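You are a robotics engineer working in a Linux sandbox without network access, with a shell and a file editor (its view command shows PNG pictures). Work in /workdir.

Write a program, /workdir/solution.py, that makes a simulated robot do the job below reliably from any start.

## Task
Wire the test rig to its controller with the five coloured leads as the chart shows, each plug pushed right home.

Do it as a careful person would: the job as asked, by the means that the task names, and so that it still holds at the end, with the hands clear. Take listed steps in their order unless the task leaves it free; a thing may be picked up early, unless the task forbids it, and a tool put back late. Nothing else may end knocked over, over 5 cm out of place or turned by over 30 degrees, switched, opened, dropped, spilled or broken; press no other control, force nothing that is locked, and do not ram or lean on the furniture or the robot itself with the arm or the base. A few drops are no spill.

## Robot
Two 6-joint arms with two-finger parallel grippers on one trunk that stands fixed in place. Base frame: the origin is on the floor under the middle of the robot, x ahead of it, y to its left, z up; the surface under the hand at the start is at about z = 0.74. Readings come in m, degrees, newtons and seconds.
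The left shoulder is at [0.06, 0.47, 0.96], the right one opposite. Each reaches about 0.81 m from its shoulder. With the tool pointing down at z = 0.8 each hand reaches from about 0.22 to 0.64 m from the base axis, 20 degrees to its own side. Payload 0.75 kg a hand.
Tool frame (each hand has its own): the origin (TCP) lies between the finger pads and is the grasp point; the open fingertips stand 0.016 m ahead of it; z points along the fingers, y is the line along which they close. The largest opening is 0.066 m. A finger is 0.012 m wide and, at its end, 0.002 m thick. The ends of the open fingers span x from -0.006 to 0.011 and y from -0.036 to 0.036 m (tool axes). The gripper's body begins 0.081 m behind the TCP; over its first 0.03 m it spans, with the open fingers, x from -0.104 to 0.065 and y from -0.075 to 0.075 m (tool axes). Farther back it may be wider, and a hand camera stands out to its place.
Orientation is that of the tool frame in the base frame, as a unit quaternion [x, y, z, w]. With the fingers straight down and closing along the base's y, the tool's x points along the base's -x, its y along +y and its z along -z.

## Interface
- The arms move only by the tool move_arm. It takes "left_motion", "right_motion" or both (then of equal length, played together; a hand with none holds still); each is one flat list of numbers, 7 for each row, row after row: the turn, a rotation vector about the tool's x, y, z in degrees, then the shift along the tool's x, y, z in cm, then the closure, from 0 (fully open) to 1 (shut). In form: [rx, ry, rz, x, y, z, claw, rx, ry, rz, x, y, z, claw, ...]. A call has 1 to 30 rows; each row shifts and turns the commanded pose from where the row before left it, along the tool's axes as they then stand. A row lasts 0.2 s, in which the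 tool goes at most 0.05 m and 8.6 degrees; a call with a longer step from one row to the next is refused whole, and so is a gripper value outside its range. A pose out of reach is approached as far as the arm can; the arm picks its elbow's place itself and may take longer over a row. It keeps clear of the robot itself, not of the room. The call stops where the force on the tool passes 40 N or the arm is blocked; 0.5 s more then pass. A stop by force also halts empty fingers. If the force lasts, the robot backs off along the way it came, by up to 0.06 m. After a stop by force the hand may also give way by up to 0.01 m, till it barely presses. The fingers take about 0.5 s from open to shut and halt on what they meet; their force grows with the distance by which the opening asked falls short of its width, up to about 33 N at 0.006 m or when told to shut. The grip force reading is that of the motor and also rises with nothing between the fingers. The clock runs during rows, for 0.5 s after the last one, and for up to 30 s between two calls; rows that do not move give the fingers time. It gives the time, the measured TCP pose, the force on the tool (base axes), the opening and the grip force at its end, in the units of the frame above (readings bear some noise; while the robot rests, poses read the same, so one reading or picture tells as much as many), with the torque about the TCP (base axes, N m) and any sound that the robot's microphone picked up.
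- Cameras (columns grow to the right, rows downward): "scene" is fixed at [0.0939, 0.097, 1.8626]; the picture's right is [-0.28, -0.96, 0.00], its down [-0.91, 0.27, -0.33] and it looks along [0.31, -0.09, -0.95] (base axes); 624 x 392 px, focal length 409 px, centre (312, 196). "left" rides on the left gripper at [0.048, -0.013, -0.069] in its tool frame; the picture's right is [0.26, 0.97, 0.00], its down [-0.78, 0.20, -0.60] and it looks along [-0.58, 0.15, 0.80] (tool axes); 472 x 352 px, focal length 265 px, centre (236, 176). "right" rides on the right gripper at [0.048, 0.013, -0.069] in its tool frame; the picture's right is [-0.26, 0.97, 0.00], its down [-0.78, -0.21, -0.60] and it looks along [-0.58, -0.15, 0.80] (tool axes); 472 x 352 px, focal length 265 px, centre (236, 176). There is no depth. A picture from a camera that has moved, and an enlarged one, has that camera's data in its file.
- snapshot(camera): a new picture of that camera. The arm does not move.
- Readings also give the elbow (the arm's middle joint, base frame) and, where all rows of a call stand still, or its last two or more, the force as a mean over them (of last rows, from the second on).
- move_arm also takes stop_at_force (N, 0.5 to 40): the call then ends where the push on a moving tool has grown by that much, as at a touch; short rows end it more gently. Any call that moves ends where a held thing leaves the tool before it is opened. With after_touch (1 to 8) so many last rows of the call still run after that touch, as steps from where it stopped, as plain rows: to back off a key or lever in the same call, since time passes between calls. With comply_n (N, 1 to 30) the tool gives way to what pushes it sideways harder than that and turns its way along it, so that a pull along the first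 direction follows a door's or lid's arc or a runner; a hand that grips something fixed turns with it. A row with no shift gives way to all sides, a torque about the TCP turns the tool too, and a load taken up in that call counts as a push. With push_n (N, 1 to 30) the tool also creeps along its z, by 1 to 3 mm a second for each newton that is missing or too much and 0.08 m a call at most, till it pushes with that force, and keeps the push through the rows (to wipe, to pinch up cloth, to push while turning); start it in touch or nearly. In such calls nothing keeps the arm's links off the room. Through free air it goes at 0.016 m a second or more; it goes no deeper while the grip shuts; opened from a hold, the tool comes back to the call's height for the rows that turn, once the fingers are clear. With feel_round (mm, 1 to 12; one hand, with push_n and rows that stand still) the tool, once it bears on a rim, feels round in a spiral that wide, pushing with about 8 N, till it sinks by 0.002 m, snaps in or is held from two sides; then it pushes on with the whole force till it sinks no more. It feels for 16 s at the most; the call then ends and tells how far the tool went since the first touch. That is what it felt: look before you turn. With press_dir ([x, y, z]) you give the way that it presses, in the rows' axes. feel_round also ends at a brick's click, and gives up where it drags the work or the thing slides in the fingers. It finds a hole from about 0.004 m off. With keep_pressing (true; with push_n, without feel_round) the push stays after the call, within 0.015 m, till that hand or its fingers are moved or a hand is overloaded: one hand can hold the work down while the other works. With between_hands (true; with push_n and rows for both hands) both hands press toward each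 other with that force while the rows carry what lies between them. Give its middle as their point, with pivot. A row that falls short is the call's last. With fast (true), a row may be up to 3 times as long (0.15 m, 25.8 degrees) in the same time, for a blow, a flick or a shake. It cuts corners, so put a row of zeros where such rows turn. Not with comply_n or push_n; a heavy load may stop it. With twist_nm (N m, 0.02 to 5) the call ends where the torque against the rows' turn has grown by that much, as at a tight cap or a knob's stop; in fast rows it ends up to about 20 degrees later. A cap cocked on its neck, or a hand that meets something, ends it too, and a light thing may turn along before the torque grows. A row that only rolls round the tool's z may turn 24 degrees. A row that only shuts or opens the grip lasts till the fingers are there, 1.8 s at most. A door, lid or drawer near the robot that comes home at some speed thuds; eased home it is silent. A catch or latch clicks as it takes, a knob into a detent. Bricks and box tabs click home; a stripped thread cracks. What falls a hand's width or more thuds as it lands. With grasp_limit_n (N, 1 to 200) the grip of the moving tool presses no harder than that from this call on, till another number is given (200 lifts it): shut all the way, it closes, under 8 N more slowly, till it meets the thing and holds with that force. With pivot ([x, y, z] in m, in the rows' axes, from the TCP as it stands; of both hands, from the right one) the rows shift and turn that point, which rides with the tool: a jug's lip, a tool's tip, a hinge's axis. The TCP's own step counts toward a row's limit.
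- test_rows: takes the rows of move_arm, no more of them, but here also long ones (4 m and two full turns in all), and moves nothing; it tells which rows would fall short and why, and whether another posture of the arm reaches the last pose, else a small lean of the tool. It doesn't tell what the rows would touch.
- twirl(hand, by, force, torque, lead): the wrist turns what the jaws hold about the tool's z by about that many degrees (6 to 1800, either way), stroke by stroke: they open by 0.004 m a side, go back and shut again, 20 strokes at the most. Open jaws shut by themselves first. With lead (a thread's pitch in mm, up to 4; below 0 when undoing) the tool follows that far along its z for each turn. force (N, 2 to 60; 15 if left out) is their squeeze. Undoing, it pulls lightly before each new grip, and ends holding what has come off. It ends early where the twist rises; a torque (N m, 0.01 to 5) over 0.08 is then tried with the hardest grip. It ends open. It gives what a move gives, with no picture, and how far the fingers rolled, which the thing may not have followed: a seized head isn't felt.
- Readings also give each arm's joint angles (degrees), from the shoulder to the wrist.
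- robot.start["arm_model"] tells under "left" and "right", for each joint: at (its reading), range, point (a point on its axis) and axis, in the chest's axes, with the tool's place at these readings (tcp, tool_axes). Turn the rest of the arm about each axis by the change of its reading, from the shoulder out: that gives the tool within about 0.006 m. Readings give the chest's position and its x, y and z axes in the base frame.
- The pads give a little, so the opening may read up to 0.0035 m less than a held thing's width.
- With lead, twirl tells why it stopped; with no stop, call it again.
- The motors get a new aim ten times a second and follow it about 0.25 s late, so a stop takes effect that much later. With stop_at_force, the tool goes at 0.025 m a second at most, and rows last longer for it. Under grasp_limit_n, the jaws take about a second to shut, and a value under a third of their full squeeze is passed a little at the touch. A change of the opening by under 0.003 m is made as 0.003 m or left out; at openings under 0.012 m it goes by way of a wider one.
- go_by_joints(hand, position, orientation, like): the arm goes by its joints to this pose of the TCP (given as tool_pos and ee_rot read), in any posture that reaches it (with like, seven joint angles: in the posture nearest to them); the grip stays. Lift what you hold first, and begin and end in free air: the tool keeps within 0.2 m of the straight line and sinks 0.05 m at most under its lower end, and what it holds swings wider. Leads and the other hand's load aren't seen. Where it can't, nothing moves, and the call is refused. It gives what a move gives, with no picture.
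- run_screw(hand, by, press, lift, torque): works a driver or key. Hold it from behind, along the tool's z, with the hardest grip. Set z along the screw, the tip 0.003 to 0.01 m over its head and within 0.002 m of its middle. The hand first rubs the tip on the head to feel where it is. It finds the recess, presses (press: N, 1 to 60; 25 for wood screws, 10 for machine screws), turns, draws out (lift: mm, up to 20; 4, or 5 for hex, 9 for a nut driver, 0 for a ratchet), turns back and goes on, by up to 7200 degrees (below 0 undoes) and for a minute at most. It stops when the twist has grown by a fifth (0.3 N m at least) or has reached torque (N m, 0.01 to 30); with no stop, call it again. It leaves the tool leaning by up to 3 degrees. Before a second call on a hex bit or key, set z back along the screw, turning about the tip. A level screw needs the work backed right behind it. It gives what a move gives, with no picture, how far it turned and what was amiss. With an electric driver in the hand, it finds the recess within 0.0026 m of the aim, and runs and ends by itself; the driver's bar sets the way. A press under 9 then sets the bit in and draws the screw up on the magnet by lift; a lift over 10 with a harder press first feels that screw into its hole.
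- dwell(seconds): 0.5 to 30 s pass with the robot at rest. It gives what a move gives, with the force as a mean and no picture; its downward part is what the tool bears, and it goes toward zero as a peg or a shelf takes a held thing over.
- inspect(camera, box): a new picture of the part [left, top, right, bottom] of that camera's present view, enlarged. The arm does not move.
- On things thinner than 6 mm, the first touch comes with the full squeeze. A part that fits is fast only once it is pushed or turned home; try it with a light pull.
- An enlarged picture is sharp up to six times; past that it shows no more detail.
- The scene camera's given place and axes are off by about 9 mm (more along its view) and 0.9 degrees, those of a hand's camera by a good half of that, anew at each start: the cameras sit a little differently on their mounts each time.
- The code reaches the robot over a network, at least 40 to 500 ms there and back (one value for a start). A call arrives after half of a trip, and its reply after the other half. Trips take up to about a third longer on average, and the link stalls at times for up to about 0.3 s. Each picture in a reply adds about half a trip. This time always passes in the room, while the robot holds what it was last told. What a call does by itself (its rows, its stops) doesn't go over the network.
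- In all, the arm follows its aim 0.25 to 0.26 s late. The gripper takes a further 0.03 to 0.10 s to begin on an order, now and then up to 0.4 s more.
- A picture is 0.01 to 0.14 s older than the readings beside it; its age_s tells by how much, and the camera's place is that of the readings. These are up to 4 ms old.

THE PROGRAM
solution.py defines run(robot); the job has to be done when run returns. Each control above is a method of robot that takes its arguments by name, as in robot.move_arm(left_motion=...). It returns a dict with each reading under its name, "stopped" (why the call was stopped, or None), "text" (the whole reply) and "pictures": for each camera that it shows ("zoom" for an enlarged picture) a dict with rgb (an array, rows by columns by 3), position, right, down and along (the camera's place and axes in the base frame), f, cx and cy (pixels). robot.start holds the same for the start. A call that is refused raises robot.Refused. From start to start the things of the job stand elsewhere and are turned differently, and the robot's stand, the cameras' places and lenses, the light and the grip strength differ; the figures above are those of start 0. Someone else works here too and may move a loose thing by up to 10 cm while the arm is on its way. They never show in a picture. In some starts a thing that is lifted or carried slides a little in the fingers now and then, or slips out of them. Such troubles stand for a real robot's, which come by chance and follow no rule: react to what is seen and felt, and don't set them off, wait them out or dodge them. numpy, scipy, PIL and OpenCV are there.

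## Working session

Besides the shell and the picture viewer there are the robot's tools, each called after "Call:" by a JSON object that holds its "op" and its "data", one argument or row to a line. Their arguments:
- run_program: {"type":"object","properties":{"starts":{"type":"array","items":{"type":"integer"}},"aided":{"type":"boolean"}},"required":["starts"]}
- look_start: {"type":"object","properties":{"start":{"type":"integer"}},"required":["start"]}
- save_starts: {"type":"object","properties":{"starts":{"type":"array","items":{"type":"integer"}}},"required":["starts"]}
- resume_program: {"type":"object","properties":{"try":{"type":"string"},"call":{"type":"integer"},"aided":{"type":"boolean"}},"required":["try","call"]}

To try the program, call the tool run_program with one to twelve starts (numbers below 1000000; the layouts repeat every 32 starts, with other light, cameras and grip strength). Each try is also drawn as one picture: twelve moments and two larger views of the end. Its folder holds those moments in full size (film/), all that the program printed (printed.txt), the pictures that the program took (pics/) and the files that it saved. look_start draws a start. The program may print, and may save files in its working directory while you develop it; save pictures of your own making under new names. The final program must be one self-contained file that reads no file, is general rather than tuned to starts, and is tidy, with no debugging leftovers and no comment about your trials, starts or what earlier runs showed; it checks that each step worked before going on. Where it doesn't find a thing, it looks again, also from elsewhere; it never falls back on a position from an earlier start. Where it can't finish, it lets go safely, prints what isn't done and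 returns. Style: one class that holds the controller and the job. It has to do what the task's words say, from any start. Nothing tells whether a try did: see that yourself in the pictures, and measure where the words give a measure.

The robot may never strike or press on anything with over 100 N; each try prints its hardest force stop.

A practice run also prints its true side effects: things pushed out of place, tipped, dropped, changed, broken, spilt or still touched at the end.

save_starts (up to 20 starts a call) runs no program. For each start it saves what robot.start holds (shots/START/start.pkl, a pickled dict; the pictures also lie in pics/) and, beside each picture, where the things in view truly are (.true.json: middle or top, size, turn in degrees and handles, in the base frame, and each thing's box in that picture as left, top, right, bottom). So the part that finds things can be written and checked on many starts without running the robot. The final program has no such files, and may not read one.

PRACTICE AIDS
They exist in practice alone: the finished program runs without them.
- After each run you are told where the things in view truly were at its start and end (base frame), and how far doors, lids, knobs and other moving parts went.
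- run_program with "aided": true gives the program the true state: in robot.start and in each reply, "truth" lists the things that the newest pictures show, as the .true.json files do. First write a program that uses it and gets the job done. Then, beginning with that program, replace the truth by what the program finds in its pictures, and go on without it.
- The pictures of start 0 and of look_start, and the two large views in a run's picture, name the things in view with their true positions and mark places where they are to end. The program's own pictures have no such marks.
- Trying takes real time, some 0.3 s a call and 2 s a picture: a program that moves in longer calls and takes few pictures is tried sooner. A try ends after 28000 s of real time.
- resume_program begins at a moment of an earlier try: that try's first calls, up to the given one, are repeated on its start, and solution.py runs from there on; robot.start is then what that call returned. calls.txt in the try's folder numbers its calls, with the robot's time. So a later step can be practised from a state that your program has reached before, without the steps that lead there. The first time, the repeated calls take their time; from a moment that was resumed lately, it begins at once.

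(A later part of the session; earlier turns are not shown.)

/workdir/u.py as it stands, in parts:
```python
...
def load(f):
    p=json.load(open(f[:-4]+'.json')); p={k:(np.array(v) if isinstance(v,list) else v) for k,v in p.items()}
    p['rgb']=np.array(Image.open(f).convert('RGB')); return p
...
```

```bash
cd /workdir; cat src/e_job.py src/f_job.py
```

```text
    # ------------------------------------------------------------------- job

    def park(self, *hands):
        """Draw the hands back to where they hide nothing from the scene camera."""
        ways = {hand: [frame((x, SIDE[hand] * y, 1.03)) @ attitude(0) for x, y in ((0.2, 0.2), (0.02, 0.17))]
                for hand in hands if self.reading(hand)[0, 3] > 0.1}
        if ways:
            self.move_hands(ways)

    def unpark(self, *hands):
        ways = {hand: [frame((0.2, SIDE[hand] * 0.2, 1.03)) @ attitude(0)]
                for hand in hands if self.reading(hand)[0, 3] < 0.1}
        if ways:
            self.move_hands(ways)

    def easiest_roll(self, hand, poses, tilt=TILT):
        """The least roll of the tool about these poses' x that leaves the joints room."""
        def merit(roll):
            spare = min(self.spare_reach(hand, pose @ attitude(tilt, roll)) for pose in poses)
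            return min(spare, 12) - 0.1 * abs(roll)
        return max(-SIDE[hand] * np.arange(0, 31, 10), key=merit)

    def survey(self, hand):
        """Measure a box's panel from several postures, and with it the joints' offsets."""
        box, sightings = self.boxes[hand], []
        self.unpark(hand)
        stands = [(1, 0.0, 0, 0), (3, 0.0, 0, 25), (2, 0.0, 0, -25), (2, 0.0, 25, 0), (2, 0.0, -25, 0),
                  (1, 0.03, 0, 0), (1, -0.03, 0, 15), (1, 0.06, 0, -15), (3, 0.0, 0, 0), (2, 0.0, 0, 0)]
        for index, aside, yaw, roll in stands:
            back, up = (0.05, 0.085) if box.surveyed else (0.065, 0.11)
            stand = self.socket(hand, index) @ turn("z", yaw) @ frame((-back, aside, up))
            roll = roll or self.easiest_roll(hand, [stand])
            stand = stand @ frame((0, 0.085 * np.sin(np.radians(-roll)), 0)) @ attitude(TILT, roll)
            if len(sightings) == 4 or self.spare_reach(hand, stand) < 0:
                continue
            self.move(hand, stand)
            socket = self.fit_panel(hand, self.look(hand), index, 0.015 if box.surveyed else 0.035)
            if socket is not None:
                origin = socket @ frame((0, -box.sockets[index], -box.socket_height))
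                sightings.append((self.reading(hand), self.joints(hand), inverse(self.pose(hand)) @ origin))
                self.adjust(hand, sightings)
        if len(sightings) < 2:
            raise RuntimeError(f"the {box.name}'s sockets were not found")

    def adjust(self, hand, sightings):
        """The joint offsets and the upright box that agree best with the sightings."""
        def box_at(values):
            return frame(values[6:9]) @ turn("z", values[9])

        def misses(values):
            offsets, own = values[:6], []
            for reading, angles, seen in sightings:
                tool = self.correction(hand, angles, offsets) @ reading
                miss = gap(box_at(values), tool @ seen)
                own += [miss[:3] / 0.001, miss[3:] / 0.005]
            return np.concatenate([*own, offsets / 0.04, gap(tool, reading)[:3] / 0.005,
                                   [(values[8] - TABLE) / 0.001]])

        box = self.boxes[hand]
        values = least_squares(misses, np.r_[np.zeros(6), box.pose[:3, 3], heading(box.pose)]).x
        self.arms[hand].offsets, box.pose, box.surveyed = values[:6], box_at(values), True

    def scan(self, closely=False):
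        """Picture the table from above; returns the poses of its loose plugs by colour."""
        self.park(*SIDE)
        front = min(box.pose[0, 3] for box in self.boxes.values())
        grid = self.table_grid((front - 0.33, front + 0.1), (-0.68, 0.68), TABLE + PLUG_RADIUS, 0.001)
        rgb = np.full(grid.shape, np.nan, np.float32)
        for part in np.array_split(np.arange(grid.shape[1]), 3):
            view = self.look("scene", grid[:, part].reshape(-1, 3)[::23])
            rgb[:, part] = self.level(self.flatten(view, grid[:, part]))
        rgb[~self.on_free_table(self.scene, grid)] = np.nan
        if closely:
            self.scan_by_hand(rgb, grid, front)
        self.table = SimpleNamespace(rgb=rgb, grid=grid)
        self.note("scan", rgb)
        loose = {}
        for colour in PIN:
            sockets = [self.target(hand, colour) for hand in SIDE if (hand, colour) in self.plugged]
            loose[colour] = [plug for plug in self.plugs_in(rgb, grid, colour)
                             if not any(self.seems_in(plug, socket) for socket in sockets)]
        return loose

    def scan_by_hand(self, rgb, grid, front):
        """Lay the hand cameras' views of the table over the scene camera's."""
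        nearest = np.full(grid.shape[:2], 0.2)
        for hand, side in SIDE.items():
            self.unpark(hand)
            self.set_claw(hand, FULL_OPENING)
            for back, y in ((0.13, 0.12), (0.13, 0.3), (0.13, 0.48), (0.27, 0.48), (0.27, 0.3), (0.27, 0.12)):
                self.move(hand, frame((front - back, side * y, TABLE + 0.25)) @ attitude(-10))
                view = self.look(hand)
                seen = self.level(self.flatten(view, grid))
                distance = norm(grid[..., :2] - (front - back + 0.02, side * y), axis=-1)
                better = (distance < nearest) & ~np.isnan(seen[..., 0]) & self.on_free_table(view, grid)
                rgb[better], nearest[better] = seen[better], distance[better]
            self.park(hand)

    @staticmethod
    def level(rgb):
        """Even out the light over a picture of the table."""
        small = np.clip(np.nan_to_num(rgb[::4, ::4], nan=1.0), 0.6, 1.6)
        light = cv2.medianBlur((small * 150).astype(np.uint8), 15) / np.float32(150)
        return rgb / cv2.resize(light, rgb.shape[1::-1])

    def seems_in(self, plug, socket):
        """Whether what looks like a lying plug is the one in this socket."""
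        eye = self.scene.pose[:3, 3]
        raised = eye + (plug[:3, 3] - eye) * (socket[2, 3] - eye[2]) / (plug[2, 3] - eye[2])
        return norm(raised - socket[:3, 3]) < 0.03 and abs(plug[:3, 0] @ socket[:3, 0]) > 0.8

    def target(self, hand, colour):
        return self.socket(hand, CHART[colour][hand == "right"])

    # -------------------------------------------------------------- planning

    def room(self, tool, opening):
        """How far the gripper at this pose stays from the boxes and the plugs in them."""
        lines = [self.split((x, -half, z), (x, half, z), 12)[:, 0] for x, half, z in BODY]
        lines += [[(x, half, z) for x, half, z in BODY]]
        for side in (-1, 1):
            front, heel, *knuckle = self.finger((TIP_FRONT, HEEL, *KNUCKLE), side, opening)
            lines += [np.linspace(tip, corner, 6) for tip, corner in
                      ((front, knuckle[2]), (heel, knuckle[0]), (heel, knuckle[3]), (front, knuckle[3]))]
        points, least = carry(tool, np.vstack(lines)), np.inf
        for hand, box in self.boxes.items():
            half, (setback, top) = box.width / 2, box.machinery
            blocks = [((0, -half, -1), (box.depth, half, box.height)), ((setback, -half, -1), (box.depth, half, top))]
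            for colour in PIN:
                if (hand, colour) in self.plugged:
                    y = box.sockets[CHART[colour][hand == "right"]]
                    blocks.append(((-0.05, y - 0.008, box.socket_height - 0.008), (0, y + 0.008, box.socket_height + 0.008)))
            local = carry(inverse(box.pose), points)
            for low, high in blocks:
                outside = np.maximum(low - local, local - high)
                least = min(least, (norm(np.maximum(outside, 0), axis=1) + np.minimum(outside.max(axis=1), 0)).min())
        return least

    def hold(self, tilt, roll, opening, clearance):
        """The tool's pose in the frame of a lying plug, its fingertips so far above the table."""
        tool = frame((-GRIP_BACK, 0, 0)) @ attitude(tilt, roll) @ frame((-0.003, 0, -0.016))
        tips = [self.finger((HEEL, TIP_FRONT), side, opening) for side in (-1, 1)]
        lowest = carry(tool, np.vstack(tips))[:, 2].min()
        return tool @ frame((0, 0, (lowest + PLUG_RADIUS - clearance) / -tool[2, 2]))

    def plan_grip(self, hand, plug, clearance):
        """The most upright grip on a lying plug that the boxes and the arm's reach allow."""
        grips = []
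        for yaw in (0, 180):
            for tilt in (TILT, 10):
                for roll in (0, 8, -8, 16, -16, 24, -24, 32, -32, 40, -40):
                    firm = yaw == 0 and tilt == TILT and abs(roll) <= 16
                    opening = 0.024 if abs(roll) <= 8 else 0.021
                    tool = self.hold(tilt, roll, opening, clearance if abs(roll) < 16 else 0.0)
                    if yaw:
                        tool = frame((-PLUG_BODY, 0, 0)) @ turn("z", yaw) @ tool
                    cost = abs(roll) + 0.3 * yaw + (0 if firm else 20 + 0.3 * tilt)
                    grips.append(SimpleNamespace(tool=tool, opening=opening, firm=firm, cost=cost, roll=roll))
        best = None
        for grip in sorted(grips, key=lambda grip: grip.cost):
            if best is None or grip.cost < best.cost:
                tool = plug @ grip.tool
                spare = min(self.spare_reach(hand, tool @ frame((0, 0, -back))) for back in (0, 0.04))
                grip.cost += 15000 * max(0.005 - self.room(tool, grip.opening), 0) + 10 * max(4 - spare, 0)
                best = grip if best is None or grip.cost < best.cost else best
        return best

    def elbow_room(self, colour, plugs):
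        """How far the other leads lie from where the fingers go beside each of these plugs."""
        others = np.any([self.is_colour(self.table.rgb, other) for other in PIN if other != colour], axis=0)
        others = cv2.morphologyEx(others.astype(np.uint8), cv2.MORPH_OPEN, np.ones((2, 2), np.uint8))
        distance = cv2.distanceTransform(1 - others, cv2.DIST_L2, 3) * np.float32(0.001)
        axis = [(x, 0, 0) for x in np.arange(-0.024, -0.005, 0.003)]
        return [self.at(distance, self.table.grid, carry(plug, axis), 0).min() for plug in plugs]

    def choose(self, loose):
        """The next plug to put in: those near the boxes and clear of other leads come first."""
        options = []
        for colour, plugs in loose.items():
            hands = [hand for hand in SIDE if (hand, colour) not in self.plugged]
            plugs = sorted(plugs[:len(hands)], key=lambda plug: -plug[1, 3])
            if len(plugs) < len(hands):
                hands = ["left" if np.sin(np.radians(heading(plug))) + 5 * plug[1, 3] > 0 else "right" for plug in plugs]
            for hand, plug, space in zip(hands, plugs, self.elbow_room(colour, plugs)):
                cost = (self.boxes[hand].pose[0, 3] - plug[0, 3] + 6 * max(0.016 - space, 0)
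                        + 0.15 * self.troubles.count((hand, colour)))
                options.append((cost, hand, colour, plug))
        return min(options, key=lambda option: option[0])[1:] if options else None

    def free_spot(self, hand, colour, plug):
        """A place near a plug where it could be gripped firmly."""
        outward = SIDE[hand] * np.clip(SIDE[hand] * heading(plug), 50, 100)
        spots = [frame(plug[:3, 3] + (x, -SIDE[hand] * y, 0)) @ turn("z", outward)
                 for x in np.arange(-0.16, 0.1, 0.008) for y in np.arange(-0.01, 0.1, 0.015)]
        front = self.boxes[hand].pose[0, 3]
        costs = [norm(spot[:2, 3] - plug[:2, 3]) + 10 * max(0.026 - space, 0)
                 + 10 * max(abs(front - spot[0, 3] - 0.18) - 0.085, 0)
                 for spot, space in zip(spots, self.elbow_room(colour, spots))]
        ranked = [spots[k] for k in np.argsort(costs)[:40]]
        return next((spot for spot in ranked if self.plan_grip(hand, spot, 0.0).cost < 10), ranked[0])

    # ------------------------------------------------------------- measuring

    def plug_box(self, plug, margin):
        return carry(plug, [(x, y, 0) for x in (-PLUG_LENGTH - margin, margin) for y in (-margin, margin)])

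    def sight(self, hand, colour, guess, within):
        """A lying plug's pose as the hand camera shows it near the guess."""
        view = self.look(hand, self.plug_box(guess, within + 0.01))
        x, y = guess[:2, 3]
        grid = self.table_grid((x - 0.1, x + 0.1), (y - 0.1, y + 0.1), guess[2, 3], 0.001)
        starts = [guess]
        for plug in self.plugs_in(self.flatten(view, grid), grid, colour):
            starts += [plug, plug @ frame((-0.032, 0, 0)) @ turn("z", 180)]
        fits = [self.fit(view, self.strength(view, colour), self.plug_outline(view), start,
                         [0.01, 0.01, 0.004, 20, 3, 15], reach=0.04) for start in starts]
        plug, hits = max(fits, key=lambda fit: np.nansum(2 * fit[1] - 1) + 4 * fit[0][:3, 0] @ guess[:3, 0])
        self.note("sight", view, plug, hits)
        if np.nansum(hits) < 18 or np.nanmean(hits) < 0.6 or norm(plug[:3, 3] - guess[:3, 3]) > 0.06:
            raise Setback(f"the {colour} plug is not where it lay")
        return frame(plug[:3, 3]) @ turn("z", heading(plug))

    def fit_held(self, hand, view, colour, held):
        """The held plug's pose in the tool's frame."""
        tool = self.pose(hand)
        axis = held[:3, 0] * (1, 0, 1) / norm(held[:3:2, 0])
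        prior = frame(held[:3, 3] * (1, 0, 1), np.column_stack([axis, (0, 1, 0), np.cross(axis, (0, 1, 0))]))
        shifts = [(x, 0, z) for x in (-0.005, 0, 0.005) for z in (-0.003, 0, 0.003)]
        plug, hits = self.best_fit(view, self.strength(view, colour), self.plug_outline(view), tool @ prior,
                                   [0.005, 0.0007, 0.003, 2, 5, 1.5], shifts, reach=0.025)
        self.note("held", view, plug, hits)
        if np.nansum(hits) < 15 or np.nanmean(hits) < 0.55:
            raise Setback(f"the {colour} plug does not sit right in the fingers")
        return inverse(tool) @ plug

    def fit_socket(self, view, socket, plug, colour, spread):
        """A socket's pose, bettered by what the picture shows of its disc past the plug."""
        pin = np.vstack([self.ring(x, 0.003, 8) for x in (0, PIN[colour])])
        for solid in (*self.plug_solids(), pin):
            self.hide(view, carry(plug, solid), 0.003)
        segments = self.circle((0, 0, 0), DISC_RADIUS, 64)
        shifts = np.mgrid[-1:2, -1:2, -1:2].reshape(3, -1).T * spread
        seen, hits = self.best_fit(view, self.strength(view, "black"), lambda pose: segments, socket,
                                   [*spread, 0.01, 0.01, 0.01], shifts, reach=0.015)
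        self.note("socket", view, seen, hits, segments)
        return seen if np.nansum(hits) > 10 and np.nanmean(hits) > 0.6 else socket

    def stands_out(self, hand, colour):
        """Look down on a socket; returns its plug's pose in its frame, or None if it is empty."""
        socket = self.target(hand, colour)
        stand = socket @ frame((-0.035, 0, 0.095))
        roll = self.easiest_roll(hand, [stand], 8)
        self.move(hand, stand @ frame((0, 0.095 * np.tan(np.radians(-roll)), 0)) @ attitude(8, roll))
        view = self.look(hand, self.plug_box(socket, 0.02))
        plug, hits = self.best_fit(view, self.strength(view, colour), self.plug_outline(view), socket,
                                   [0.005, 0.002, 0.0002, 20, 3, 3], [(x, 0, 0) for x in (0, -0.004, -0.008, -0.012)],
                                   reach=0.02)
        self.note("sight", view, plug, hits)
        top = self.flatten(view, carry(plug, self.split((-PLUG_BODY, 0, 0), (0, 0, 0), 12)[:, 0]))
        if np.nansum(hits) < 12 or np.mean(self.is_colour(top, colour)) < 0.4:
            return None
        return inverse(self.fit_socket(view, socket, plug, colour, (0.002, 0.002, 0.0001))) @ plug

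    # -------------------------------------------------------------- handling

    def grip(self, hand, colour, plug, clearance):
        """Close the fingers on a lying plug; returns its pose and the grip."""
        grip = self.plan_grip(hand, plug, clearance)
        over = plug @ grip.tool @ frame((0.025, 0, -0.085))
        self.set_claw(hand, 0.05)
        if self.pose(hand)[2, 3] > TABLE + 0.15:
            self.move(hand, frame((0, 0, 0.08)) @ over, over)
        else:
            self.move(hand, over)
        for back, within in ((0.035, 0.04), (0.014, 0.008)):
            plug = self.sight(hand, colour, plug, within)
            grip = self.plan_grip(hand, plug, clearance)
            self.set_claw(hand, grip.opening + back / 3)
            goal = plug @ grip.tool @ frame((0, 0, -back))
            self.move(hand, goal, stride=0.02)
            self.settle(hand, goal, 0.0012, 2)
        self.note("plan", grip.roll, grip.firm, round(grip.cost, 1), self.room(plug @ grip.tool, grip.opening))
        self.set_opening(hand, grip.opening)
        self.settle(hand, plug @ grip.tool, 0.0008, 3)
        self.set_opening(hand, 0.0)
        self.note("gripped", hand, self.opening(hand))
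        if not 0.0135 < self.opening(hand) < 0.0165:
            raise Setback(f"the fingers did not close cleanly on the {colour} plug")
        return plug, grip

    def pick(self, hand, colour, plug):
        """Take up a plug; returns its pose in the tool's frame.

        A plug that a box or another lead keeps the fingers from gripping firmly is
        first laid in a better place.
        """
        self.unpark(hand)
        crowded = self.elbow_room(colour, [plug])[0] < 0.0125
        spot = self.free_spot(hand, colour, plug)
        plug, grip = self.grip(hand, colour, plug, 0.004 if crowded else 0.0005)
        if crowded or not grip.firm:
            self.lay(hand, inverse(self.pose(hand)) @ plug, spot)
            plug, grip = self.grip(hand, colour, spot, 0.0005)
        return inverse(self.pose(hand)) @ plug

    def lay(self, hand, held, spot):
        """Put the held plug down at this spot and let go."""
        here = self.pose(hand)
        goal = spot @ inverse(held)
        self.move(hand, here @ frame((0, 0, -0.025)), frame((0, 0, 0.025)) @ goal, frame((0, 0, 0.002)) @ goal, stride=0.015)
        self.settle(hand, goal, 0.002, 2)
        self.let_go(hand)

    def let_go(self, hand):
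        self.set_opening(hand, 0.026)
        self.move(hand, self.pose(hand) @ frame((0, 0, -0.05)), stride=0.02)

    def insert(self, hand, colour, held):
        """Carry the held plug to its socket and push it home."""
        socket = self.target(hand, colour)
        roll = self.easiest_roll(hand, [socket @ frame((-back, 0, 0.008)) for back in (0.005, 0.06)])

        def before(back, up=0.0):
            return socket @ frame((-back, 0, up)) @ turn("x", roll) @ inverse(held)

        def look():
            if not 0.0135 < self.opening(hand) < 0.0175:
                raise Setback(f"the {colour} plug slipped from the fingers")
            return self.look(hand, np.vstack([self.plug_box(self.pose(hand) @ held, 0.012),
                                              carry(socket, self.ring(0, 0.016, 8))]))

        lifted = self.pose(hand) @ frame((0, 0, -0.03))
        clear = frame((min(socket[0, 3] - 0.11 - lifted[0, 3], 0), -0.02 * SIDE[hand], 0.045)) @ lifted
        self.move(hand, lifted, clear, before(0.1, 0.04), before(0.05), stride=0.025)
        for _ in range(3):
            self.settle(hand, before(0.04), 0.002, 2)
            view = look()
            held = self.fit_held(hand, view, colour, held)
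            socket = self.fit_socket(view, socket, self.pose(hand) @ held, colour, (0.0003, 0.002, 0.002))
            if self.room(before(0.0), 0.015) < 0.001:
                raise Setback(f"the {colour} plug has slid too far in the fingers")
            self.settle(hand, before(PIN[colour] + 0.009), 0.0015, 2)
            self.settle(hand, before(PIN[colour] + 0.003), 0.0006, 5)
            for force in (12, 18, 24):
                self.note("tip", carry(inverse(socket) @ self.pose(hand) @ held, (PIN[colour], 0, 0)))
                self.press(hand, socket[:3, 0], force)
                self.note("tip", carry(inverse(socket) @ self.pose(hand) @ held, (PIN[colour], 0, 0)))
                held = self.fit_held(hand, look(), colour, held)
                short = -(inverse(socket) @ self.pose(hand) @ held)[0, 3]
                self.note("short", round(1000 * short, 1))
                if short < HOME_GAP / 2:
                    return
                if short > PIN[colour] - 0.002:
                    break
            self.move(hand, nudge(self.pose(hand), np.r_[-0.03 * socket[:3, 0], 0, 0, 0]))
        raise Setback(f"the {colour} plug does not go into its socket")

    def press(self, hand, direction, force):
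        """Press along a direction, feeling round for the hole, till the plug sinks no more."""
        way = [float(value) for value in self.pose(hand)[:3, :3].T @ direction]
        self.play({hand: [[0.0] * 6 + [self.arms[hand].claw]] * 15}, push_n=force, press_dir=way, feel_round=3)
        self.arms[hand].aim = self.reading(hand)

    def recover(self, hand):
        """Put down whatever the hand holds and lift it clear."""
        here = self.pose(hand)
        front = self.boxes[hand].pose[0, 3]
        if self.arms[hand].claw > 0.9 and self.opening(hand) > 0.003 and here[2, 3] > TABLE + 0.03:
            back = frame((min(front - 0.14 - here[0, 3], 0), 0, 0)) @ here
            low = frame((*back[:2, 3], TABLE + 0.022)) @ turn("z", 50 * SIDE[hand]) @ attitude(TILT)
            self.move(hand, back, low, stride=0.02)
        self.let_go(hand)

    def rise(self, hand):
        here = self.pose(hand)
        if here[2, 3] < TABLE + 0.2:
            back = min(self.boxes[hand].pose[0, 3] - 0.12 - here[0, 3], 0)
            self.move(hand, frame((back, 0, TABLE + 0.2 - here[2, 3])) @ here)

    # --------------------------------------------------------------- the job

    def prepare(self):
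        for hand in SIDE:
            self.calibrate_camera(hand, self.view_of(self.robot.start["pictures"][hand]))
        self.park(*SIDE)
        self.find_boxes(self.look("scene"))
        seen = self.boxes["right"].pose
        for hand in ("right", "left"):
            self.survey(hand)
            self.park(hand)
        self.scene.pose = self.boxes["right"].pose @ inverse(seen) @ self.scene.pose

    def check(self, hand, colour):
        """See that a plug is home, and press it on where it is not; notes the outcome."""
        self.plugged.discard((hand, colour))
        for tries_left in (2, 1, 0):
            seat = self.stands_out(hand, colour)
            self.note("seat", hand, colour, seat)
            if seat is not None and seat[0, 3] > -HOME_GAP:
                self.plugged.add((hand, colour))
            if seat is None or seat[0, 3] > -HOME_GAP or not tries_left:
                return
            self.reseat(hand, colour, seat[0, 3])

    def reseat(self, hand, colour, out):
        socket = self.target(hand, colour)
        roll = self.easiest_roll(hand, [socket])
        goal = socket @ frame((out, 0, 0)) @ turn("x", roll) @ self.hold(TILT, 0, 0.024, 0.0)
        self.set_claw(hand, 0.028)
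        self.move(hand, goal @ frame((0, 0, -0.06)), goal @ frame((0, 0, -0.015)), stride=0.02)
        self.settle(hand, goal, 0.0006, 5)
        self.set_opening(hand, 0.0)
        self.press(hand, socket[:3, 0], 20)
        self.let_go(hand)

    def plug_in(self, hand, colour, plug):
        self.insert(hand, colour, self.pick(hand, colour, plug))
        self.let_go(hand)
        self.check(hand, colour)
        if (hand, colour) not in self.plugged:
            raise Setback(f"the {colour} plug did not stay home")

    def check_all(self, hand):
        self.unpark(hand)
        self.set_claw(hand, FULL_OPENING)
        for colour in sorted(PIN, key=lambda colour: CHART[colour][hand == "right"]):
            self.check(hand, colour)

    def attempt(self, step, hand, *more):
        """Do a step with one hand, which ends empty and clear whether it works or not."""
        try:
            step(hand, *more)
        except Setback as why:
            print(f"{hand} hand: {why}")
            self.troubles.append((hand, *more[:1]))
            self.recover(hand)
        self.rise(hand)
        self.park(hand)

    def wire(self):
        self.prepare()
        for _ in range(3):
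            while len(self.plugged) < 2 * len(CHART) and len(self.troubles) < 12:
                task = self.choose(self.scan()) or self.choose(self.scan(closely=True))
                if task is None:
                    break
                self.attempt(self.plug_in, *task)
            self.note("finalcheck")
            for hand in SIDE:
                self.attempt(self.check_all, hand)
            if len(self.plugged) == 2 * len(CHART):
                return


def run(robot):
    Wiring(robot).wire()
```

```bash
cd /workdir; cat rec.py mk.py dev.py lg.py mont.py
```

```text
import pickle,time,traceback
from PIL import Image
np.set_printoptions(precision=4,suppress=True,linewidth=170)
class Rec:
    def __init__(s,r): s.r=r; s.start=r.start; s.Refused=r.Refused; s.st=r.start; s.pics=[]; s.n=0; s.truth=None; s.w=None
    def __getattr__(s,n):
        def f(**k):
            r=getattr(s.r,n)(**k); s.n+=1
            if r.get('truth'): s.truth=r['truth']
            if 'left_tool_pos' in r: s.st=r
            if r.get('stopped'): print('  STOP',s.n,r['stopped'])
            return r
        return f
LOG=[]
def mm(v): return np.round(1000*np.asarray(v),1)
def dg(v): return np.round(np.degrees(v),1)
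class Dev(Wiring):
    k=0
    def note(s,tag,*a):
        if tag in('sight','held','socket'):
            view,pose,hits=a[:3]; segs=a[3] if len(a)>3 else s.plug_outline(view)(pose)
            im=np.clip(view.rgb*170,0,255); im[view.hidden>0]=im[view.hidden>0]*.8+(25,0,25); im=im.astype('u1')
            for i,q in enumerate(s.project(view,carry(pose,segs.mean(1)))):
                c=(0,255,255) if len(hits)!=len(segs) or hits[i]==1 else (255,0,255) if hits[i]==0 else (120,120,120)
                if np.abs(q).max()<3000: cv2.circle(im,(int(q[0]),int(q[1])),1,c,-1)
            s.k+=1; Image.fromarray(im).save(f'o{s.robot.n:03d}_{s.k:03d}_{tag}.jpg',quality=90)
            print(f' [{s.robot.n}]',tag,mm(pose[:3,3]),'ypr',Rotation.from_matrix(pose[:3,:3]).as_euler('ZYX',degrees=True).round(1),'hits',int(np.nansum(hits)),int(np.sum(hits==0)))
        elif tag=='scan': Image.fromarray(np.clip(np.nan_to_num(a[0][::-1,::-1])*170,0,255).astype('u1')).save(f'scan{s.robot.n:03d}.jpg',quality=92)
        else: print(f' [{s.robot.n}]',tag,*[x if not isinstance(x,np.ndarray) else mm(x[:3,3]) if x.shape==(4,4) else mm(x) for x in a])
    def plug_in(s,hand,colour,plug):
        print(f'== [{s.robot.n}] t={s.state["time_s"]}',hand,colour,mm(plug[:2,3]),round(heading(plug)),'space',mm(s.elbow_room(colour,[plug]))); s.dump(f'w{s.robot.n:03d}.pkl'); Wiring.plug_in(s,hand,colour,plug)
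        if s.robot.truth: print('   truth',[(t['centre'],t['tilt']) for t in s.robot.truth if t['name']==colour+' plug'])
    def survey(s,h):
        Wiring.survey(s,h); print('survey',h,s.robot.n,dg(s.arms[h].offsets),mm(s.boxes[h].pose[:3,3]),round(heading(s.boxes[h].pose),2))
    def play(s,rows,**o):
        r=Wiring.play(s,rows,**o)
        for h in rows: LOG.append((h,s.robot.n,s.arms[h].aim,s.reading(h),s.joints(h),s.state[h+'_ft_force'],s.state[h+'_moment'],bool(r),bool(o)))
        return r
    def settle(s,hand,goal,*a,**k):
        n=s.robot.n; m0=gap(goal,s.pose(hand)); Wiring.settle(s,hand,goal,*a,**k); m=gap(goal,s.pose(hand))
        print(f' [{s.robot.n}] settle',mm(m0[:3]),dg(m0[3:]),'->',mm(m[:3]),dg(m[3:]),s.robot.n-n,'calls F',s.state[hand+'_ft_force'])
    def dump(s,name='w.pkl'):
        pickle.dump({k:v for k,v in vars(s).items() if k not in('robot','table','state')},open(name,'wb'))
def revive(robot,name):
    r=Rec(robot); w=Dev.__new__(Dev); vars(w).update(pickle.load(open(name,'rb'))); w.robot=r; w.state=robot.start
    for a in w.arms.values(): a.lead=getattr(a,'lead',np.zeros(6))
    return r,w

def run(robot):
    import sys,io
    t0=time.time(); w=Dev(Rec(robot)); out=sys.stdout; sys.stdout=open('log.txt','w')
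    try: w.wire()
    except Exception: traceback.print_exc(file=sys.stdout); traceback.print_exc(file=out)
    finally:
        sys.stdout.close(); sys.stdout=out; pickle.dump(LOG,open('moves.pkl','wb'))
        L=open('log.txt').read().split('\n'); print('\n'.join(l for l in L if ' hand: ' in l)); print('plugged',len(w.plugged),'gaps',[l.split('seat')[1].split('[')[-1].split()[0] for l in L if '] seat' in l][-10:],'real',round(time.time()-t0))
import sys,dev
src=dev.source()
for f in sys.argv[1:]: src+='\n'+open(f).read()
open('/workdir/solution.py','w').write(src); compile(src,'s','exec')
import importlib,types,glob,pickle,sys,os,time,json
import numpy as np,cv2
from PIL import Image
np.set_printoptions(precision=4,suppress=True,linewidth=170)
def source(): return ''.join(open(f).read() for f in sorted(glob.glob('/workdir/src/[a-y]_*.py')))
def module():
    m=types.ModuleType('sol'); exec(compile(source(),'sol','exec'),m.__dict__); return m
class Fake:
    def __init__(s,start): s.start=start; s.pic=None
    def snapshot(s,camera): return {'pictures':{camera:s.pic}}
    def inspect(s,camera,box): return {'pictures':{'zoom':s.pic}}
def overlay(w,view,segs=None,pose=None,hits=None,sc=1):
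    im=np.clip(view.rgb*170,0,255); im[view.hidden>0]=im[view.hidden>0]*.7+(40,0,40); im=cv2.resize(im.astype('u1'),None,fx=sc,fy=sc,interpolation=cv2.INTER_CUBIC)
    if segs is not None:
        uv=w.project(view,segs.mean(1)@pose[:3,:3].T+pose[:3,3])
        for i,q in enumerate(uv):
            c=(0,255,255) if hits is None or len(hits)!=len(uv) or hits[i]==1 else (255,0,255) if hits[i]==0 else (120,120,120)
            if np.abs(q).max()<3000: cv2.circle(im,(int(q[0]*sc),int(q[1]*sc)),1,c,-1)
    return im
def sheet(ims,cols=4,out='/workdir/v/m.png'):
    H=max(i.shape[0] for i in ims);W=max(i.shape[1] for i in ims);g=np.zeros(((len(ims)+cols-1)//cols*H,cols*W,3),'u1')
    for k,i in enumerate(ims): g[k//cols*H:k//cols*H+i.shape[0],k%cols*W:k%cols*W+i.shape[1]]=i
    Image.fromarray(g).save(out)
import sys,re
d,a,b=sys.argv[1],int(sys.argv[2]),int(sys.argv[3]); skip=sys.argv[4] if len(sys.argv)>4 else 'zzzz'; n=0
for l in open(f'runs/{d}/log.txt'):
    m=re.search(r'\[(\d+)\] |STOP (\d+)',l)
    if m: n=int(m[1] or m[2])
    if a<=n<=b and not re.search(skip,l): print(re.sub(r'\s+',' ',l.strip().replace('; the commanded pose is now the measured one','').replace('(the readings are from after the stop)',''))[:150])
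import sys,glob,numpy as np,cv2
from PIL import Image
def mont(files,out,cols=3,scale=1):
    ims=[]
    for f in files:
        im=np.array(Image.open(f).convert('RGB'))
        if scale!=1: im=cv2.resize(im,None,fx=scale,fy=scale,interpolation=cv2.INTER_CUBIC if scale>1 else cv2.INTER_AREA)
        cv2.putText(im,f.split('/')[-1][:-4],(3,12),0,0.45,(255,0,255),1); ims.append(im)
    H=max(i.shape[0] for i in ims);W=max(i.shape[1] for i in ims)
    rows=(len(ims)+cols-1)//cols
    g=np.zeros((rows*H,cols*W,3),'u1')
    for k,i in enumerate(ims): g[k//cols*H:k//cols*H+i.shape[0],k%cols*W:k%cols*W+i.shape[1]]=i
    Image.fromarray(g).save(out)
if __name__=='__main__':
    mont(sys.argv[3:],'v/m.png',int(sys.argv[1]),float(sys.argv[2]))
```

```bash
cd /workdir; cat x9.py; echo ------; cat x8.py | head -70; ls runs; ls shots/0 shots/0/pics; python3 -c "
import json;d=json.load(open('shots/0/pics/000_scene.true.json'));print(type(d)); 
for t in (d if isinstance(d,list) else d['things']): print(t)" | cut -c1-260
```

```text
def run(robot):
    w=Dev(Rec(robot)); out=[]; hand='left'; here=w.reading(hand)
    def rows(poses):
        R=[];p=here
        for g in poses:
            d=gap(g,p); B=p[:3,:3].T; R+=[*np.degrees(B@d[3:]),*(100*B@d[:3]),0.6]; p=g
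        return [float(v) for v in R]
    for tilt in (25,10,0):
      for hd in (0,30,60,90,120):
        for x in (.2,.23,.26,.3,.34,.38,.42):
          for y in (.1,.16,.22,.28,.34,.40,.46,.52):
            g=frame((x,y,.7474))@turn('z',hd)@w.hold(tilt,0,.024,.0005)
            if tilt!=25 and hd in(0,120): continue
            r=robot.test_rows(left_motion=rows([frame((0,0,.2))@g,g]))
            out.append((tilt,hd,x,y,g,{k:v for k,v in r.items() if k!='pictures'}))
    pickle.dump(out,open('exp.pkl','wb')); print(out[0][-1]); print(out[30][-1])
------
def run(robot):
    x=X(robot,'014_start0','w291','right','red',325); d=x.d; Z=np.zeros(3)
    x.approach(); x.w.move(x.hand,x.before(.011)); x.show('in')
    x.ramp([150,105,225,80,90,20],[2,4,6,8,10,12,14,16,18,20])
    x.approach(); x.w.move(x.hand,x.before(.011)); x.show('in')
    x.ramp([150,105,225,80,90,20],[3,6,9,12,15,18,20,20],gain=1)
002_start1
004_start0
005_start0
006_start0
006_start14
007_start0
008_start0
009_start1
009_start2
009_start3
009_start37
010_start3
011_start3
012_start3
013_start3
014_start0
014_start1
014_start14
014_start37
015_start0
016_start0
016_start14
017_start0
018_start0
019_start0
020_start0
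shots/0:
pics
start.pkl

shots/0/pics:
000_left.json
000_left.png
000_left.true.json
000_right.json
000_right.png
000_right.true.json
000_scene.json
000_scene.png
000_scene.true.json
<class 'dict'>
{'name': 'red lead', 'centre': [0.388, 0.094, 0.743], 'corners': [[0.399, 0.419, 0.748], [0.377, -0.23, 0.748], [0.377, -0.23, 0.748], [0.399, 0.419, 0.748]], 'top_z': 0.748, 'box': [162, 204, 388, 263]}
{'name': 'red plug', 'centre': [0.4, 0.445, 0.748], 'size': [0.016, 0.016, 0.055], 'yaw': -1.0, 'tilt': 90, 'foot_top_z': [0.739, 0.756], 'box': [143, 261, 162, 268]}
{'name': 'red plug', 'centre': [0.376, -0.256, 0.748], 'size': [0.016, 0.016, 0.055], 'yaw': -1.0, 'tilt': 90, 'foot_top_z': [0.739, 0.756], 'box': [387, 199, 406, 206]}
{'name': 'black lead', 'centre': [0.284, -0.011, 0.743], 'corners': [[0.301, 0.289, 0.748], [0.266, -0.312, 0.748], [0.266, -0.312, 0.748], [0.301, 0.289, 0.748]], 'top_z': 0.748, 'box': [217, 233, 429, 283]}
{'name': 'black plug', 'centre': [0.303, 0.315, 0.748], 'size': [0.016, 0.016, 0.055], 'yaw': -2.0, 'tilt': 90, 'foot_top_z': [0.739, 0.756], 'box': [196, 281, 217, 289]}
{'name': 'black plug', 'centre': [0.265, -0.337, 0.748], 'size': [0.016, 0.016, 0.055], 'yaw': -2.0, 'tilt': 90, 'foot_top_z': [0.739, 0.756], 'box': [428, 227, 447, 235]}
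{'name': 'yellow lead', 'centre': [0.448, -0.063, 0.745], 'corners': [[0.451, 0.238, 0.748], [0.451, 0.238, 0.748], [0.445, -0.364, 0.748], [0.445, -0.364, 0.748]], 'top_z': 0.748, 'box': [266, 175, 409, 216]}
{'name': 'yellow plug', 'centre': [0.45, 0.261, 0.748], 'size': [0.016, 0.016, 0.05], 'yaw': 2.0, 'tilt': 90, 'foot_top_z': [0.739, 0.757]}
{'name': 'yellow plug', 'centre': [0.445, -0.387, 0.748], 'size': [0.016, 0.016, 0.05], 'yaw': 179.0, 'tilt': 90, 'foot_top_z': [0.738, 0.758]}
{'name': 'green lead', 'centre': [0.367, -0.096, 0.743], 'corners': [[0.364, 0.241, 0.748], [0.364, 0.241, 0.748], [0.374, -0.433, 0.748], [0.374, -0.433, 0.748]], 'top_z': 0.748, 'box': [242, 186, 453, 253]}
{'name': 'green plug', 'centre': [0.363, 0.264, 0.748], 'size': [0.016, 0.016, 0.05], 'yaw': 2.0, 'tilt': 90, 'foot_top_z': [0.739, 0.756]}
{'name': 'green plug', 'centre': [0.374, -0.456, 0.748], 'size': [0.016, 0.016, 0.05], 'yaw': 2.0, 'tilt': 90, 'foot_top_z': [0.739, 0.756], 'box': [453, 181, 469, 188]}
{'name': 'blue lead', 'centre': [0.451, -0.089, 0.743], 'corners': [[0.487, 0.222, 0.748], [0.409, -0.398, 0.748], [0.409, -0.398, 0.748], [0.487, 0.222, 0.748]], 'top_z': 0.748, 'box': [272, 179, 438, 205]}
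{'name': 'blue plug', 'centre': [0.49, 0.245, 0.748], 'size': [0.016, 0.016, 0.05], 'yaw': -6.0, 'tilt': 90, 'foot_top_z': [0.739, 0.756]}
{'name': 'blue plug', 'centre': [0.407, -0.421, 0.748], 'size': [0.016, 0.016, 0.05], 'yaw': 177.0, 'tilt': 90, 'foot_top_z': [0.738, 0.758], 'box': [437, 175, 452, 181]}
```

View /workdir/start0/pics/000_scene.png

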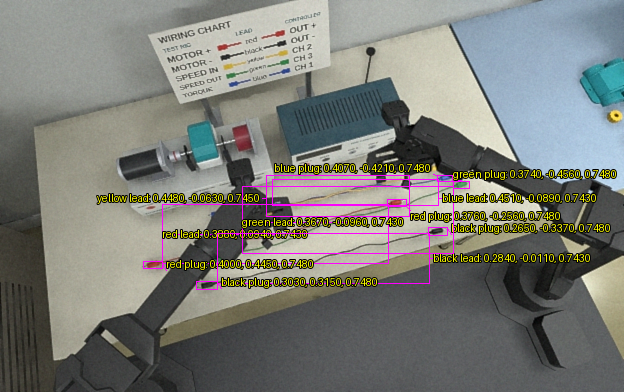

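```bash
cd /workdir; cat x7h.py; cat runs/019_start0/printed.txt | cut -c1-200 | head -60
```

```text
class X:
    def __init__(s,robot,run,wp,hand,colour,call):
        s.r,s.w=revive(robot,f'/workdir/runs/{run}/{wp}.pkl'); w=s.w; a=w.arms[hand]; a.claw=1.0; s.hand,s.colour=hand,colour
        a.aim=[x for x in pickle.load(open(f'/workdir/runs/{run}/moves.pkl','rb')) if x[0]==hand and x[1]<=call][-1][2]
        s.socket=w.target(hand,colour); s.held=inverse(w.hold(TILT,0,.024,.0005)); w.note=lambda *a:None
        s.roll=Rotation.from_matrix((inverse(s.socket)@w.pose(hand)@s.held)[:3,:3]).as_euler('ZYX',degrees=True)[2]
        s.d=s.socket[:3,0]
    def before(s,back): return s.socket@frame((-back,0,0))@turn('x',s.roll)@inverse(s.held)
    def show(s,k,look=False):
        w,hand=s.w,s.hand; p=inverse(s.socket)@w.pose(hand)@s.held
        print(' ',k,'face',mm(p[:3,3]),dg(gap(w.pose(hand),s.before(0))[3:]),w.state[hand+'_ft_force'],'t',w.state['time_s'],(w.state['stopped'] or '')[15:70].split(':')[-1],end=' ')
        if look:
            v=w.look(hand,w.plug_box(w.pose(hand)@s.held,.018))
            try: h2=w.fit_held(hand,v,s.colour,s.held); print('| in hand',mm(gap(h2,s.held)[:3]),dg(gap(h2,s.held)[3:]),end='')
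            except Setback: pass
            print([t['centre'][0] for t in s.r.truth or [] if t['name']==s.colour+' plug' and t['centre'][2]>.77 and abs(t['centre'][1]-s.socket[1,3])<.03],end='')
        print()
    def approach(s,verbose=False):
        w,hand=s.w,s.hand
        for k in range(3):
            try: w.move(hand,s.before(.05),stride=.008); break
            except Setback: pass
        w.move(hand,s.before(.038))
        view=w.look(hand,np.vstack([w.plug_box(w.pose(hand)@s.held,.012),carry(s.socket,w.ring(0,.016,8))]))
        s.held=w.fit_held(hand,view,s.colour,s.held); s.socket=w.fit_socket(view,s.socket,w.pose(hand)@s.held,s.colour,(.0003,.002,.002))
        for b in (.013,.007,.002):
            w.move(hand,s.before(PIN[s.colour]+b),stride=.015)
            if verbose or b==.002: s.show(b)
    def call(s,rows,**o):
        w=s.w; a=w.arms[s.hand]; R=a.aim[:3,:3].T
        if 'push_n' in o: o['press_dir']=[float(x) for x in w.pose(s.hand)[:3,:3].T@o.get('press_dir',s.d)]
        aims=[];p=a.aim
        for ch in rows: p=nudge(p,np.r_[ch,0,0,0]); aims.append(p)
        w.play({s.hand:w.rows_to(s.hand,aims,.05)},**o)
        if 'push_n' in o or 'comply_n' in o: a.aim,a.lead=w.reading(s.hand),np.zeros(6)

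    def ramp(s,K,forces,ahead=.002,gain=0.0,look=True):
        w,hand=s.w,s.hand; a=w.arms[hand]
        lead=gap(a.aim,w.reading(hand)); err=gap(w.pose(hand),w.reading(hand)); corr=np.zeros(6)
        for P in forces:
            p=inverse(s.socket)@w.pose(hand)@s.held; J=w.forward(hand,w.joints(hand))[1]
            F=P*s.d; W=np.r_[F,np.cross((w.pose(hand)@s.held)[:3,3]-w.pose(hand)[:3,3],F)]
            C=J@np.diag(1/np.array(K))@J.T
            goal=s.before(-p[0,3]-ahead) 
            corr+=gain*gap(s.before(-p[0,3]),w.pose(hand))
            st=w.play({hand:w.rows_to(hand,[nudge(goal,lead-err+corr+C@W)],.004)}); s.show(P)
            if st or (inverse(s.socket)@w.pose(hand)@s.held)[0,3]>.001: break
        s.show('end',True)
        if not st: w.play({hand:w.rows_to(hand,[nudge(w.reading(hand),lead)],.01)})
  0.002 face [-14.    0.3   0.6] [-0.5 -0.4  0.1] [-13.0, -13.9, 2.5] t 411.9  
  in face [-12.3   0.   -0.6] [ 0.   0.2 -0. ] [-15.0, -12.7, 3.7] t 412.8  
  2 face [-10.5   1.1  -0.1] [0.2 0.3 0. ] [-10.2, -7.4, 2.6] t 413.9  
  4 face [-9.3  1.2 -0.1] [0.  0.2 0.2] [-17.8, -14.2, 3.3] t 415.0  
  6 face [-8.7  1.6 -0.3] [0.2 0.3 0.2] [-21.1, -12.7, 1.6] t 416.0  
  8 face [-5.8  1.3 -0.1] [0.2 0.  0.3] [-21.1, -12.4, 0.7] t 417.1  
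  10 face [-3.8  2.   0.1] [ 0.4  0.2 -0.1] [-30.5, -18.4, 2.1] t 418.2  
  12 face [-0.5  2.2 -0.1] [ 0.6  0.3 -0.2] [-25.9, -12.7, -0.7] t 419.2  
  STOP 14 stopped in row 2 (right hand): the force on the tool passed its limit at 40 N (the readings are from after the stop); the commanded pose is now the measured one
  14 face [ 0.9  1.7 -0.2] [ 0.3  0.4 -0.2] [2.7, 3.1, 3.1] t 420.4  the force on the tool passed its limit  
  end face [ 0.9  1.7 -0.2] [ 0.3  0.4 -0.2] [2.7, 3.1, 3.1] t 420.4  the force on the tool passed its limit  | in hand [ 0.4  0.  -0.6] [0.4 0.4 0.2][0.531]
  0.002 face [-15.4  -0.2  -0.5] [-0.3  0.1  0.1] [-14.7, -14.5, 2.7] t 427.1  
  in face [-12.7   0.2   0.1] [-0.2 -0.1  0.1] [-10.1, -8.8, 4.2] t 427.9  
  3 face [-10.2   0.9  -0.9] [ 0.2 -0.   0.2] [-13.6, -8.7, 2.4] t 429.3  
  6 face [-7.1  0.8 -0.8] [0.2 0.1 0.1] [-15.8, -7.3, -0.2] t 430.6  
  9 face [-5.6  1.1 -0.6] [ 0.2 -0.  -0.1] [-25.0, -13.8, -0.9] t 431.8  
  12 face [-4.3  1.2 -0.2] [-0.   0.1  0. ] [-24.3, -9.9, -1.8] t 433.1  
  15 face [-3.2  1.3  0.1] [0.1 0.1 0. ] [-29.8, -10.7, -2.1] t 434.4  
  18 face [-1.2  1.3  0.1] [0.2 0.  0.2] [-34.2, -11.5, -3.6] t 435.6  
  20 face [0.6 1.4 0.6] [ 0.3 -0.2  0.2] [-32.9, -9.2, -4.9] t 436.7  
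  STOP 30 stopped in row 1 (right hand): the force on the tool passed its limit at 40 N (the readings are from after the stop); the commanded pose is now the measured one
  20 face [0.4 0.5 0.5] [ 0.2 -0.2 -0.1] [-3.6, -3.4, 1.0] t 437.9  the force on the tool passed its limit  
  end face [0.4 0.5 0.5] [ 0.2 -0.2 -0.1] [-3.6, -3.4, 1.0] t 437.9  the force on the tool passed its limit  | in hand [-0.2 -0.1  1.8] [ 1.1  1.2 -1. ][0.531]
```

```bash
cd /workdir; ls runs/014_start0 | head -8; ls runs/014_start0 | wc -l; tail -3 runs/014_start0/calls.txt; python3 lg.py 014_start0 0 85; python3 mont.py 2 0.55 runs/014_start0/scan0*.jpg runs/014_start14/scan0*.jpg
```

```text
calls.txt
film
film.png
log.txt
moves.pkl
o030_001_sight.jpg
o033_002_sight.jpg
o045_003_held.jpg
259
912 1135.5 s inspect
913 1137.0 s move_arm
914 1139.9 s move_arm
survey right 11 [-0. -0.8 0.9 -0.1 -3. 2.9] [ 552.4 -169. 740.5] -0.78
survey left 23 [ 0.3 0.2 -0.3 -1.8 0.2 0.1] [546. 258.1 740. ] 0.32
== [27] t=34.0 left blue [503. 252.5] 83 space [30.8]
[30] sight [492.8 265.3 747. ] ypr [83.6 -0.3 -5.1] hits 36 0
[32] settle [ 2.3 0.7 12.6] [-0.6 -1.3 0.4] -> [0.2 0.2 0.5] [-0. -0. -0.2] 1 calls F [13.0, -10.7, -5.4]
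[33] sight [493.1 262.3 748. ] ypr [83.6 1.2 -3.3] hits 65 0
[36] settle [-0.3 2.5 -4.4] [ 0.4 0. -0.1] -> [-1. -0.4 0.2] [-0.1 0.2 0.1] 2 calls F [-0.6, 1.6, 4.0]
[36] plan -8 True 8.0 0.007125199115909878
[40] settle [ 2.2 4.8 -11.9] [-0.3 -0. 0.2] -> [ 0. -1.6 1.5] [ 0.2 -0.1 -0.1] 3 calls F [3.5, -3.2, 4.0]
[41] gripped left 0.0143
[44] settle [13.9 -1.3 -3.5] [-0.3 -0.1 0.2] -> [-3.3 1.5 -0.5] [ 0.2 0.2 -0.1] 2 calls F [3.2, -4.2, 3.1]
[45] held [511.3 107.2 790.8] ypr [ 0.6 -1.1 -4.4] hits 40 0
[45] socket [546.8 107.8 790.4] ypr [ 0.3 0. -0. ] hits 27 0
[47] settle [17.8 -0.3 0.1] [ 4.3 1.2 -0.2] -> [ 0.1 -0.4 0.4] [-0.1 0. -0.2] 2 calls F [-11.4, 10.5, 2.0]
[49] settle [ 6.1 -0.4 0.4] [-0.1 0. -0.2] -> [ 0.4 0.1 -0.2] [-0.1 0. 0.1] 2 calls F [-11.3, 10.6, 1.5]
[49] tip [-3.4 -0.1 0.2]
STOP 50 stopped in row 15 (left hand): it sank and bears again, or is held from two sides
[50] tip [ 9.3 -0. -1.4]
[51] held [547.4 108. 789.6] ypr [ 0.9 -0.9 0.6] hits 39 5
[51] short -0.6
[55] sight [545.7 108.3 790. ] ypr [0.8 1.7 2.4] hits 55 0
[55] socket [546.4 108.5 790. ] ypr [ 0.3 0. -0. ] hits 30 0
[55] seat left blue [-0.7 -0.2 -0. ]
== [60] t=74.4 left yellow [462.1 268.8] 90 space [59.2]
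[63] sight [450.8 281. 747.6] ypr [91.6 -0.2 3.9] hits 38 0
[66] settle [2.5 1.6 9.5] [-0.3 -1.2 0.1] -> [-0.1 -0.7 -0.6] [ 0.3 0.5 -0.1] 2 calls F [9.2, -6.9, -4.3]
[67] sight [451.8 279.4 747.5] ypr [91.5 0.1 2.1] hits 65 0
[70] settle [-3.2 5.1 -8.3] [1. 1. 0.1] -> [-0.4 -0.6 1.4] [ 0.2 -0. -0.1] 2 calls F [1.8, -2.0, 2.6]
[70] plan 0 True 0.0 0.01660551691177703
[73] settle [ -0.1 5.1 -10.8] [ 0. -0.2 -0.1] -> [ 0.2 -0.4 0.2] [-0.4 0. 0.1] 2 calls F [2.3, -1.6, 2.6]
[74] gripped left 0.0143
[77] settle [14.1 -1. -5.9] [ 0.4 0.4 -0. ] -> [-2.9 0.9 0.9] [ 0.1 -0. 0.1] 2 calls F [-1.8, 1.6, 1.0]
[78] held [509.3 257.4 789.2] ypr [ 0.6 -0. 0.5] hits 44 0
[78] socket [546. 257.7 790.1] ypr [ 0.3 0. -0. ] hits 30 0
[80] settle [18.7 0.4 0.9] [-0.5 0. -0.2] -> [-0.1 0.5 -1.3] [ 0.1 -0.1 -0. ] 2 calls F [-10.9, 4.9, 1.7]
[85] settle [ 5.9 0.5 -1.3] [ 0.1 -0.1 -0. ] -> [-0.7 1. 0.6] [-0.1 0.2 0.2] 5 calls F [1.2, -0.3, 0.1]
[85] tip [-2.3 -1. -0.5]
```

```bash
cd /workdir; python3 mont.py 2 0.55 runs/014_start0/scan027.jpg $(ls runs/014_start0/scan*.jpg | sed -n 6p) runs/014_start14/scan027.jpg $(ls runs/014_start14/scan*.jpg | sed -n 7p)  $(ls runs/014_start1/scan*.jpg | sed -n '1p;5p') $(ls runs/014_start37/scan*.jpg | sed -n '1p;5p')
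```

```text
Traceback (most recent call last):
  File "/workdir/mont.py", line 15, in <module>
    mont(sys.argv[3:],'v/m.png',int(sys.argv[1]),float(sys.argv[2]))
    ~~~~^^^^^^^^^^^^^^^^^^^^^^^^^^^^^^^^^^^^^^^^^^^^^^^^^^^^^^^^^^^^
  File "/workdir/mont.py", line 6, in mont
    im=np.array(Image.open(f).convert('RGB'))
                ~~~~~~~~~~^^^
FileNotFoundError: [Errno 2] No such file or directory: 'runs/014_start14/scan027.jpg'
```

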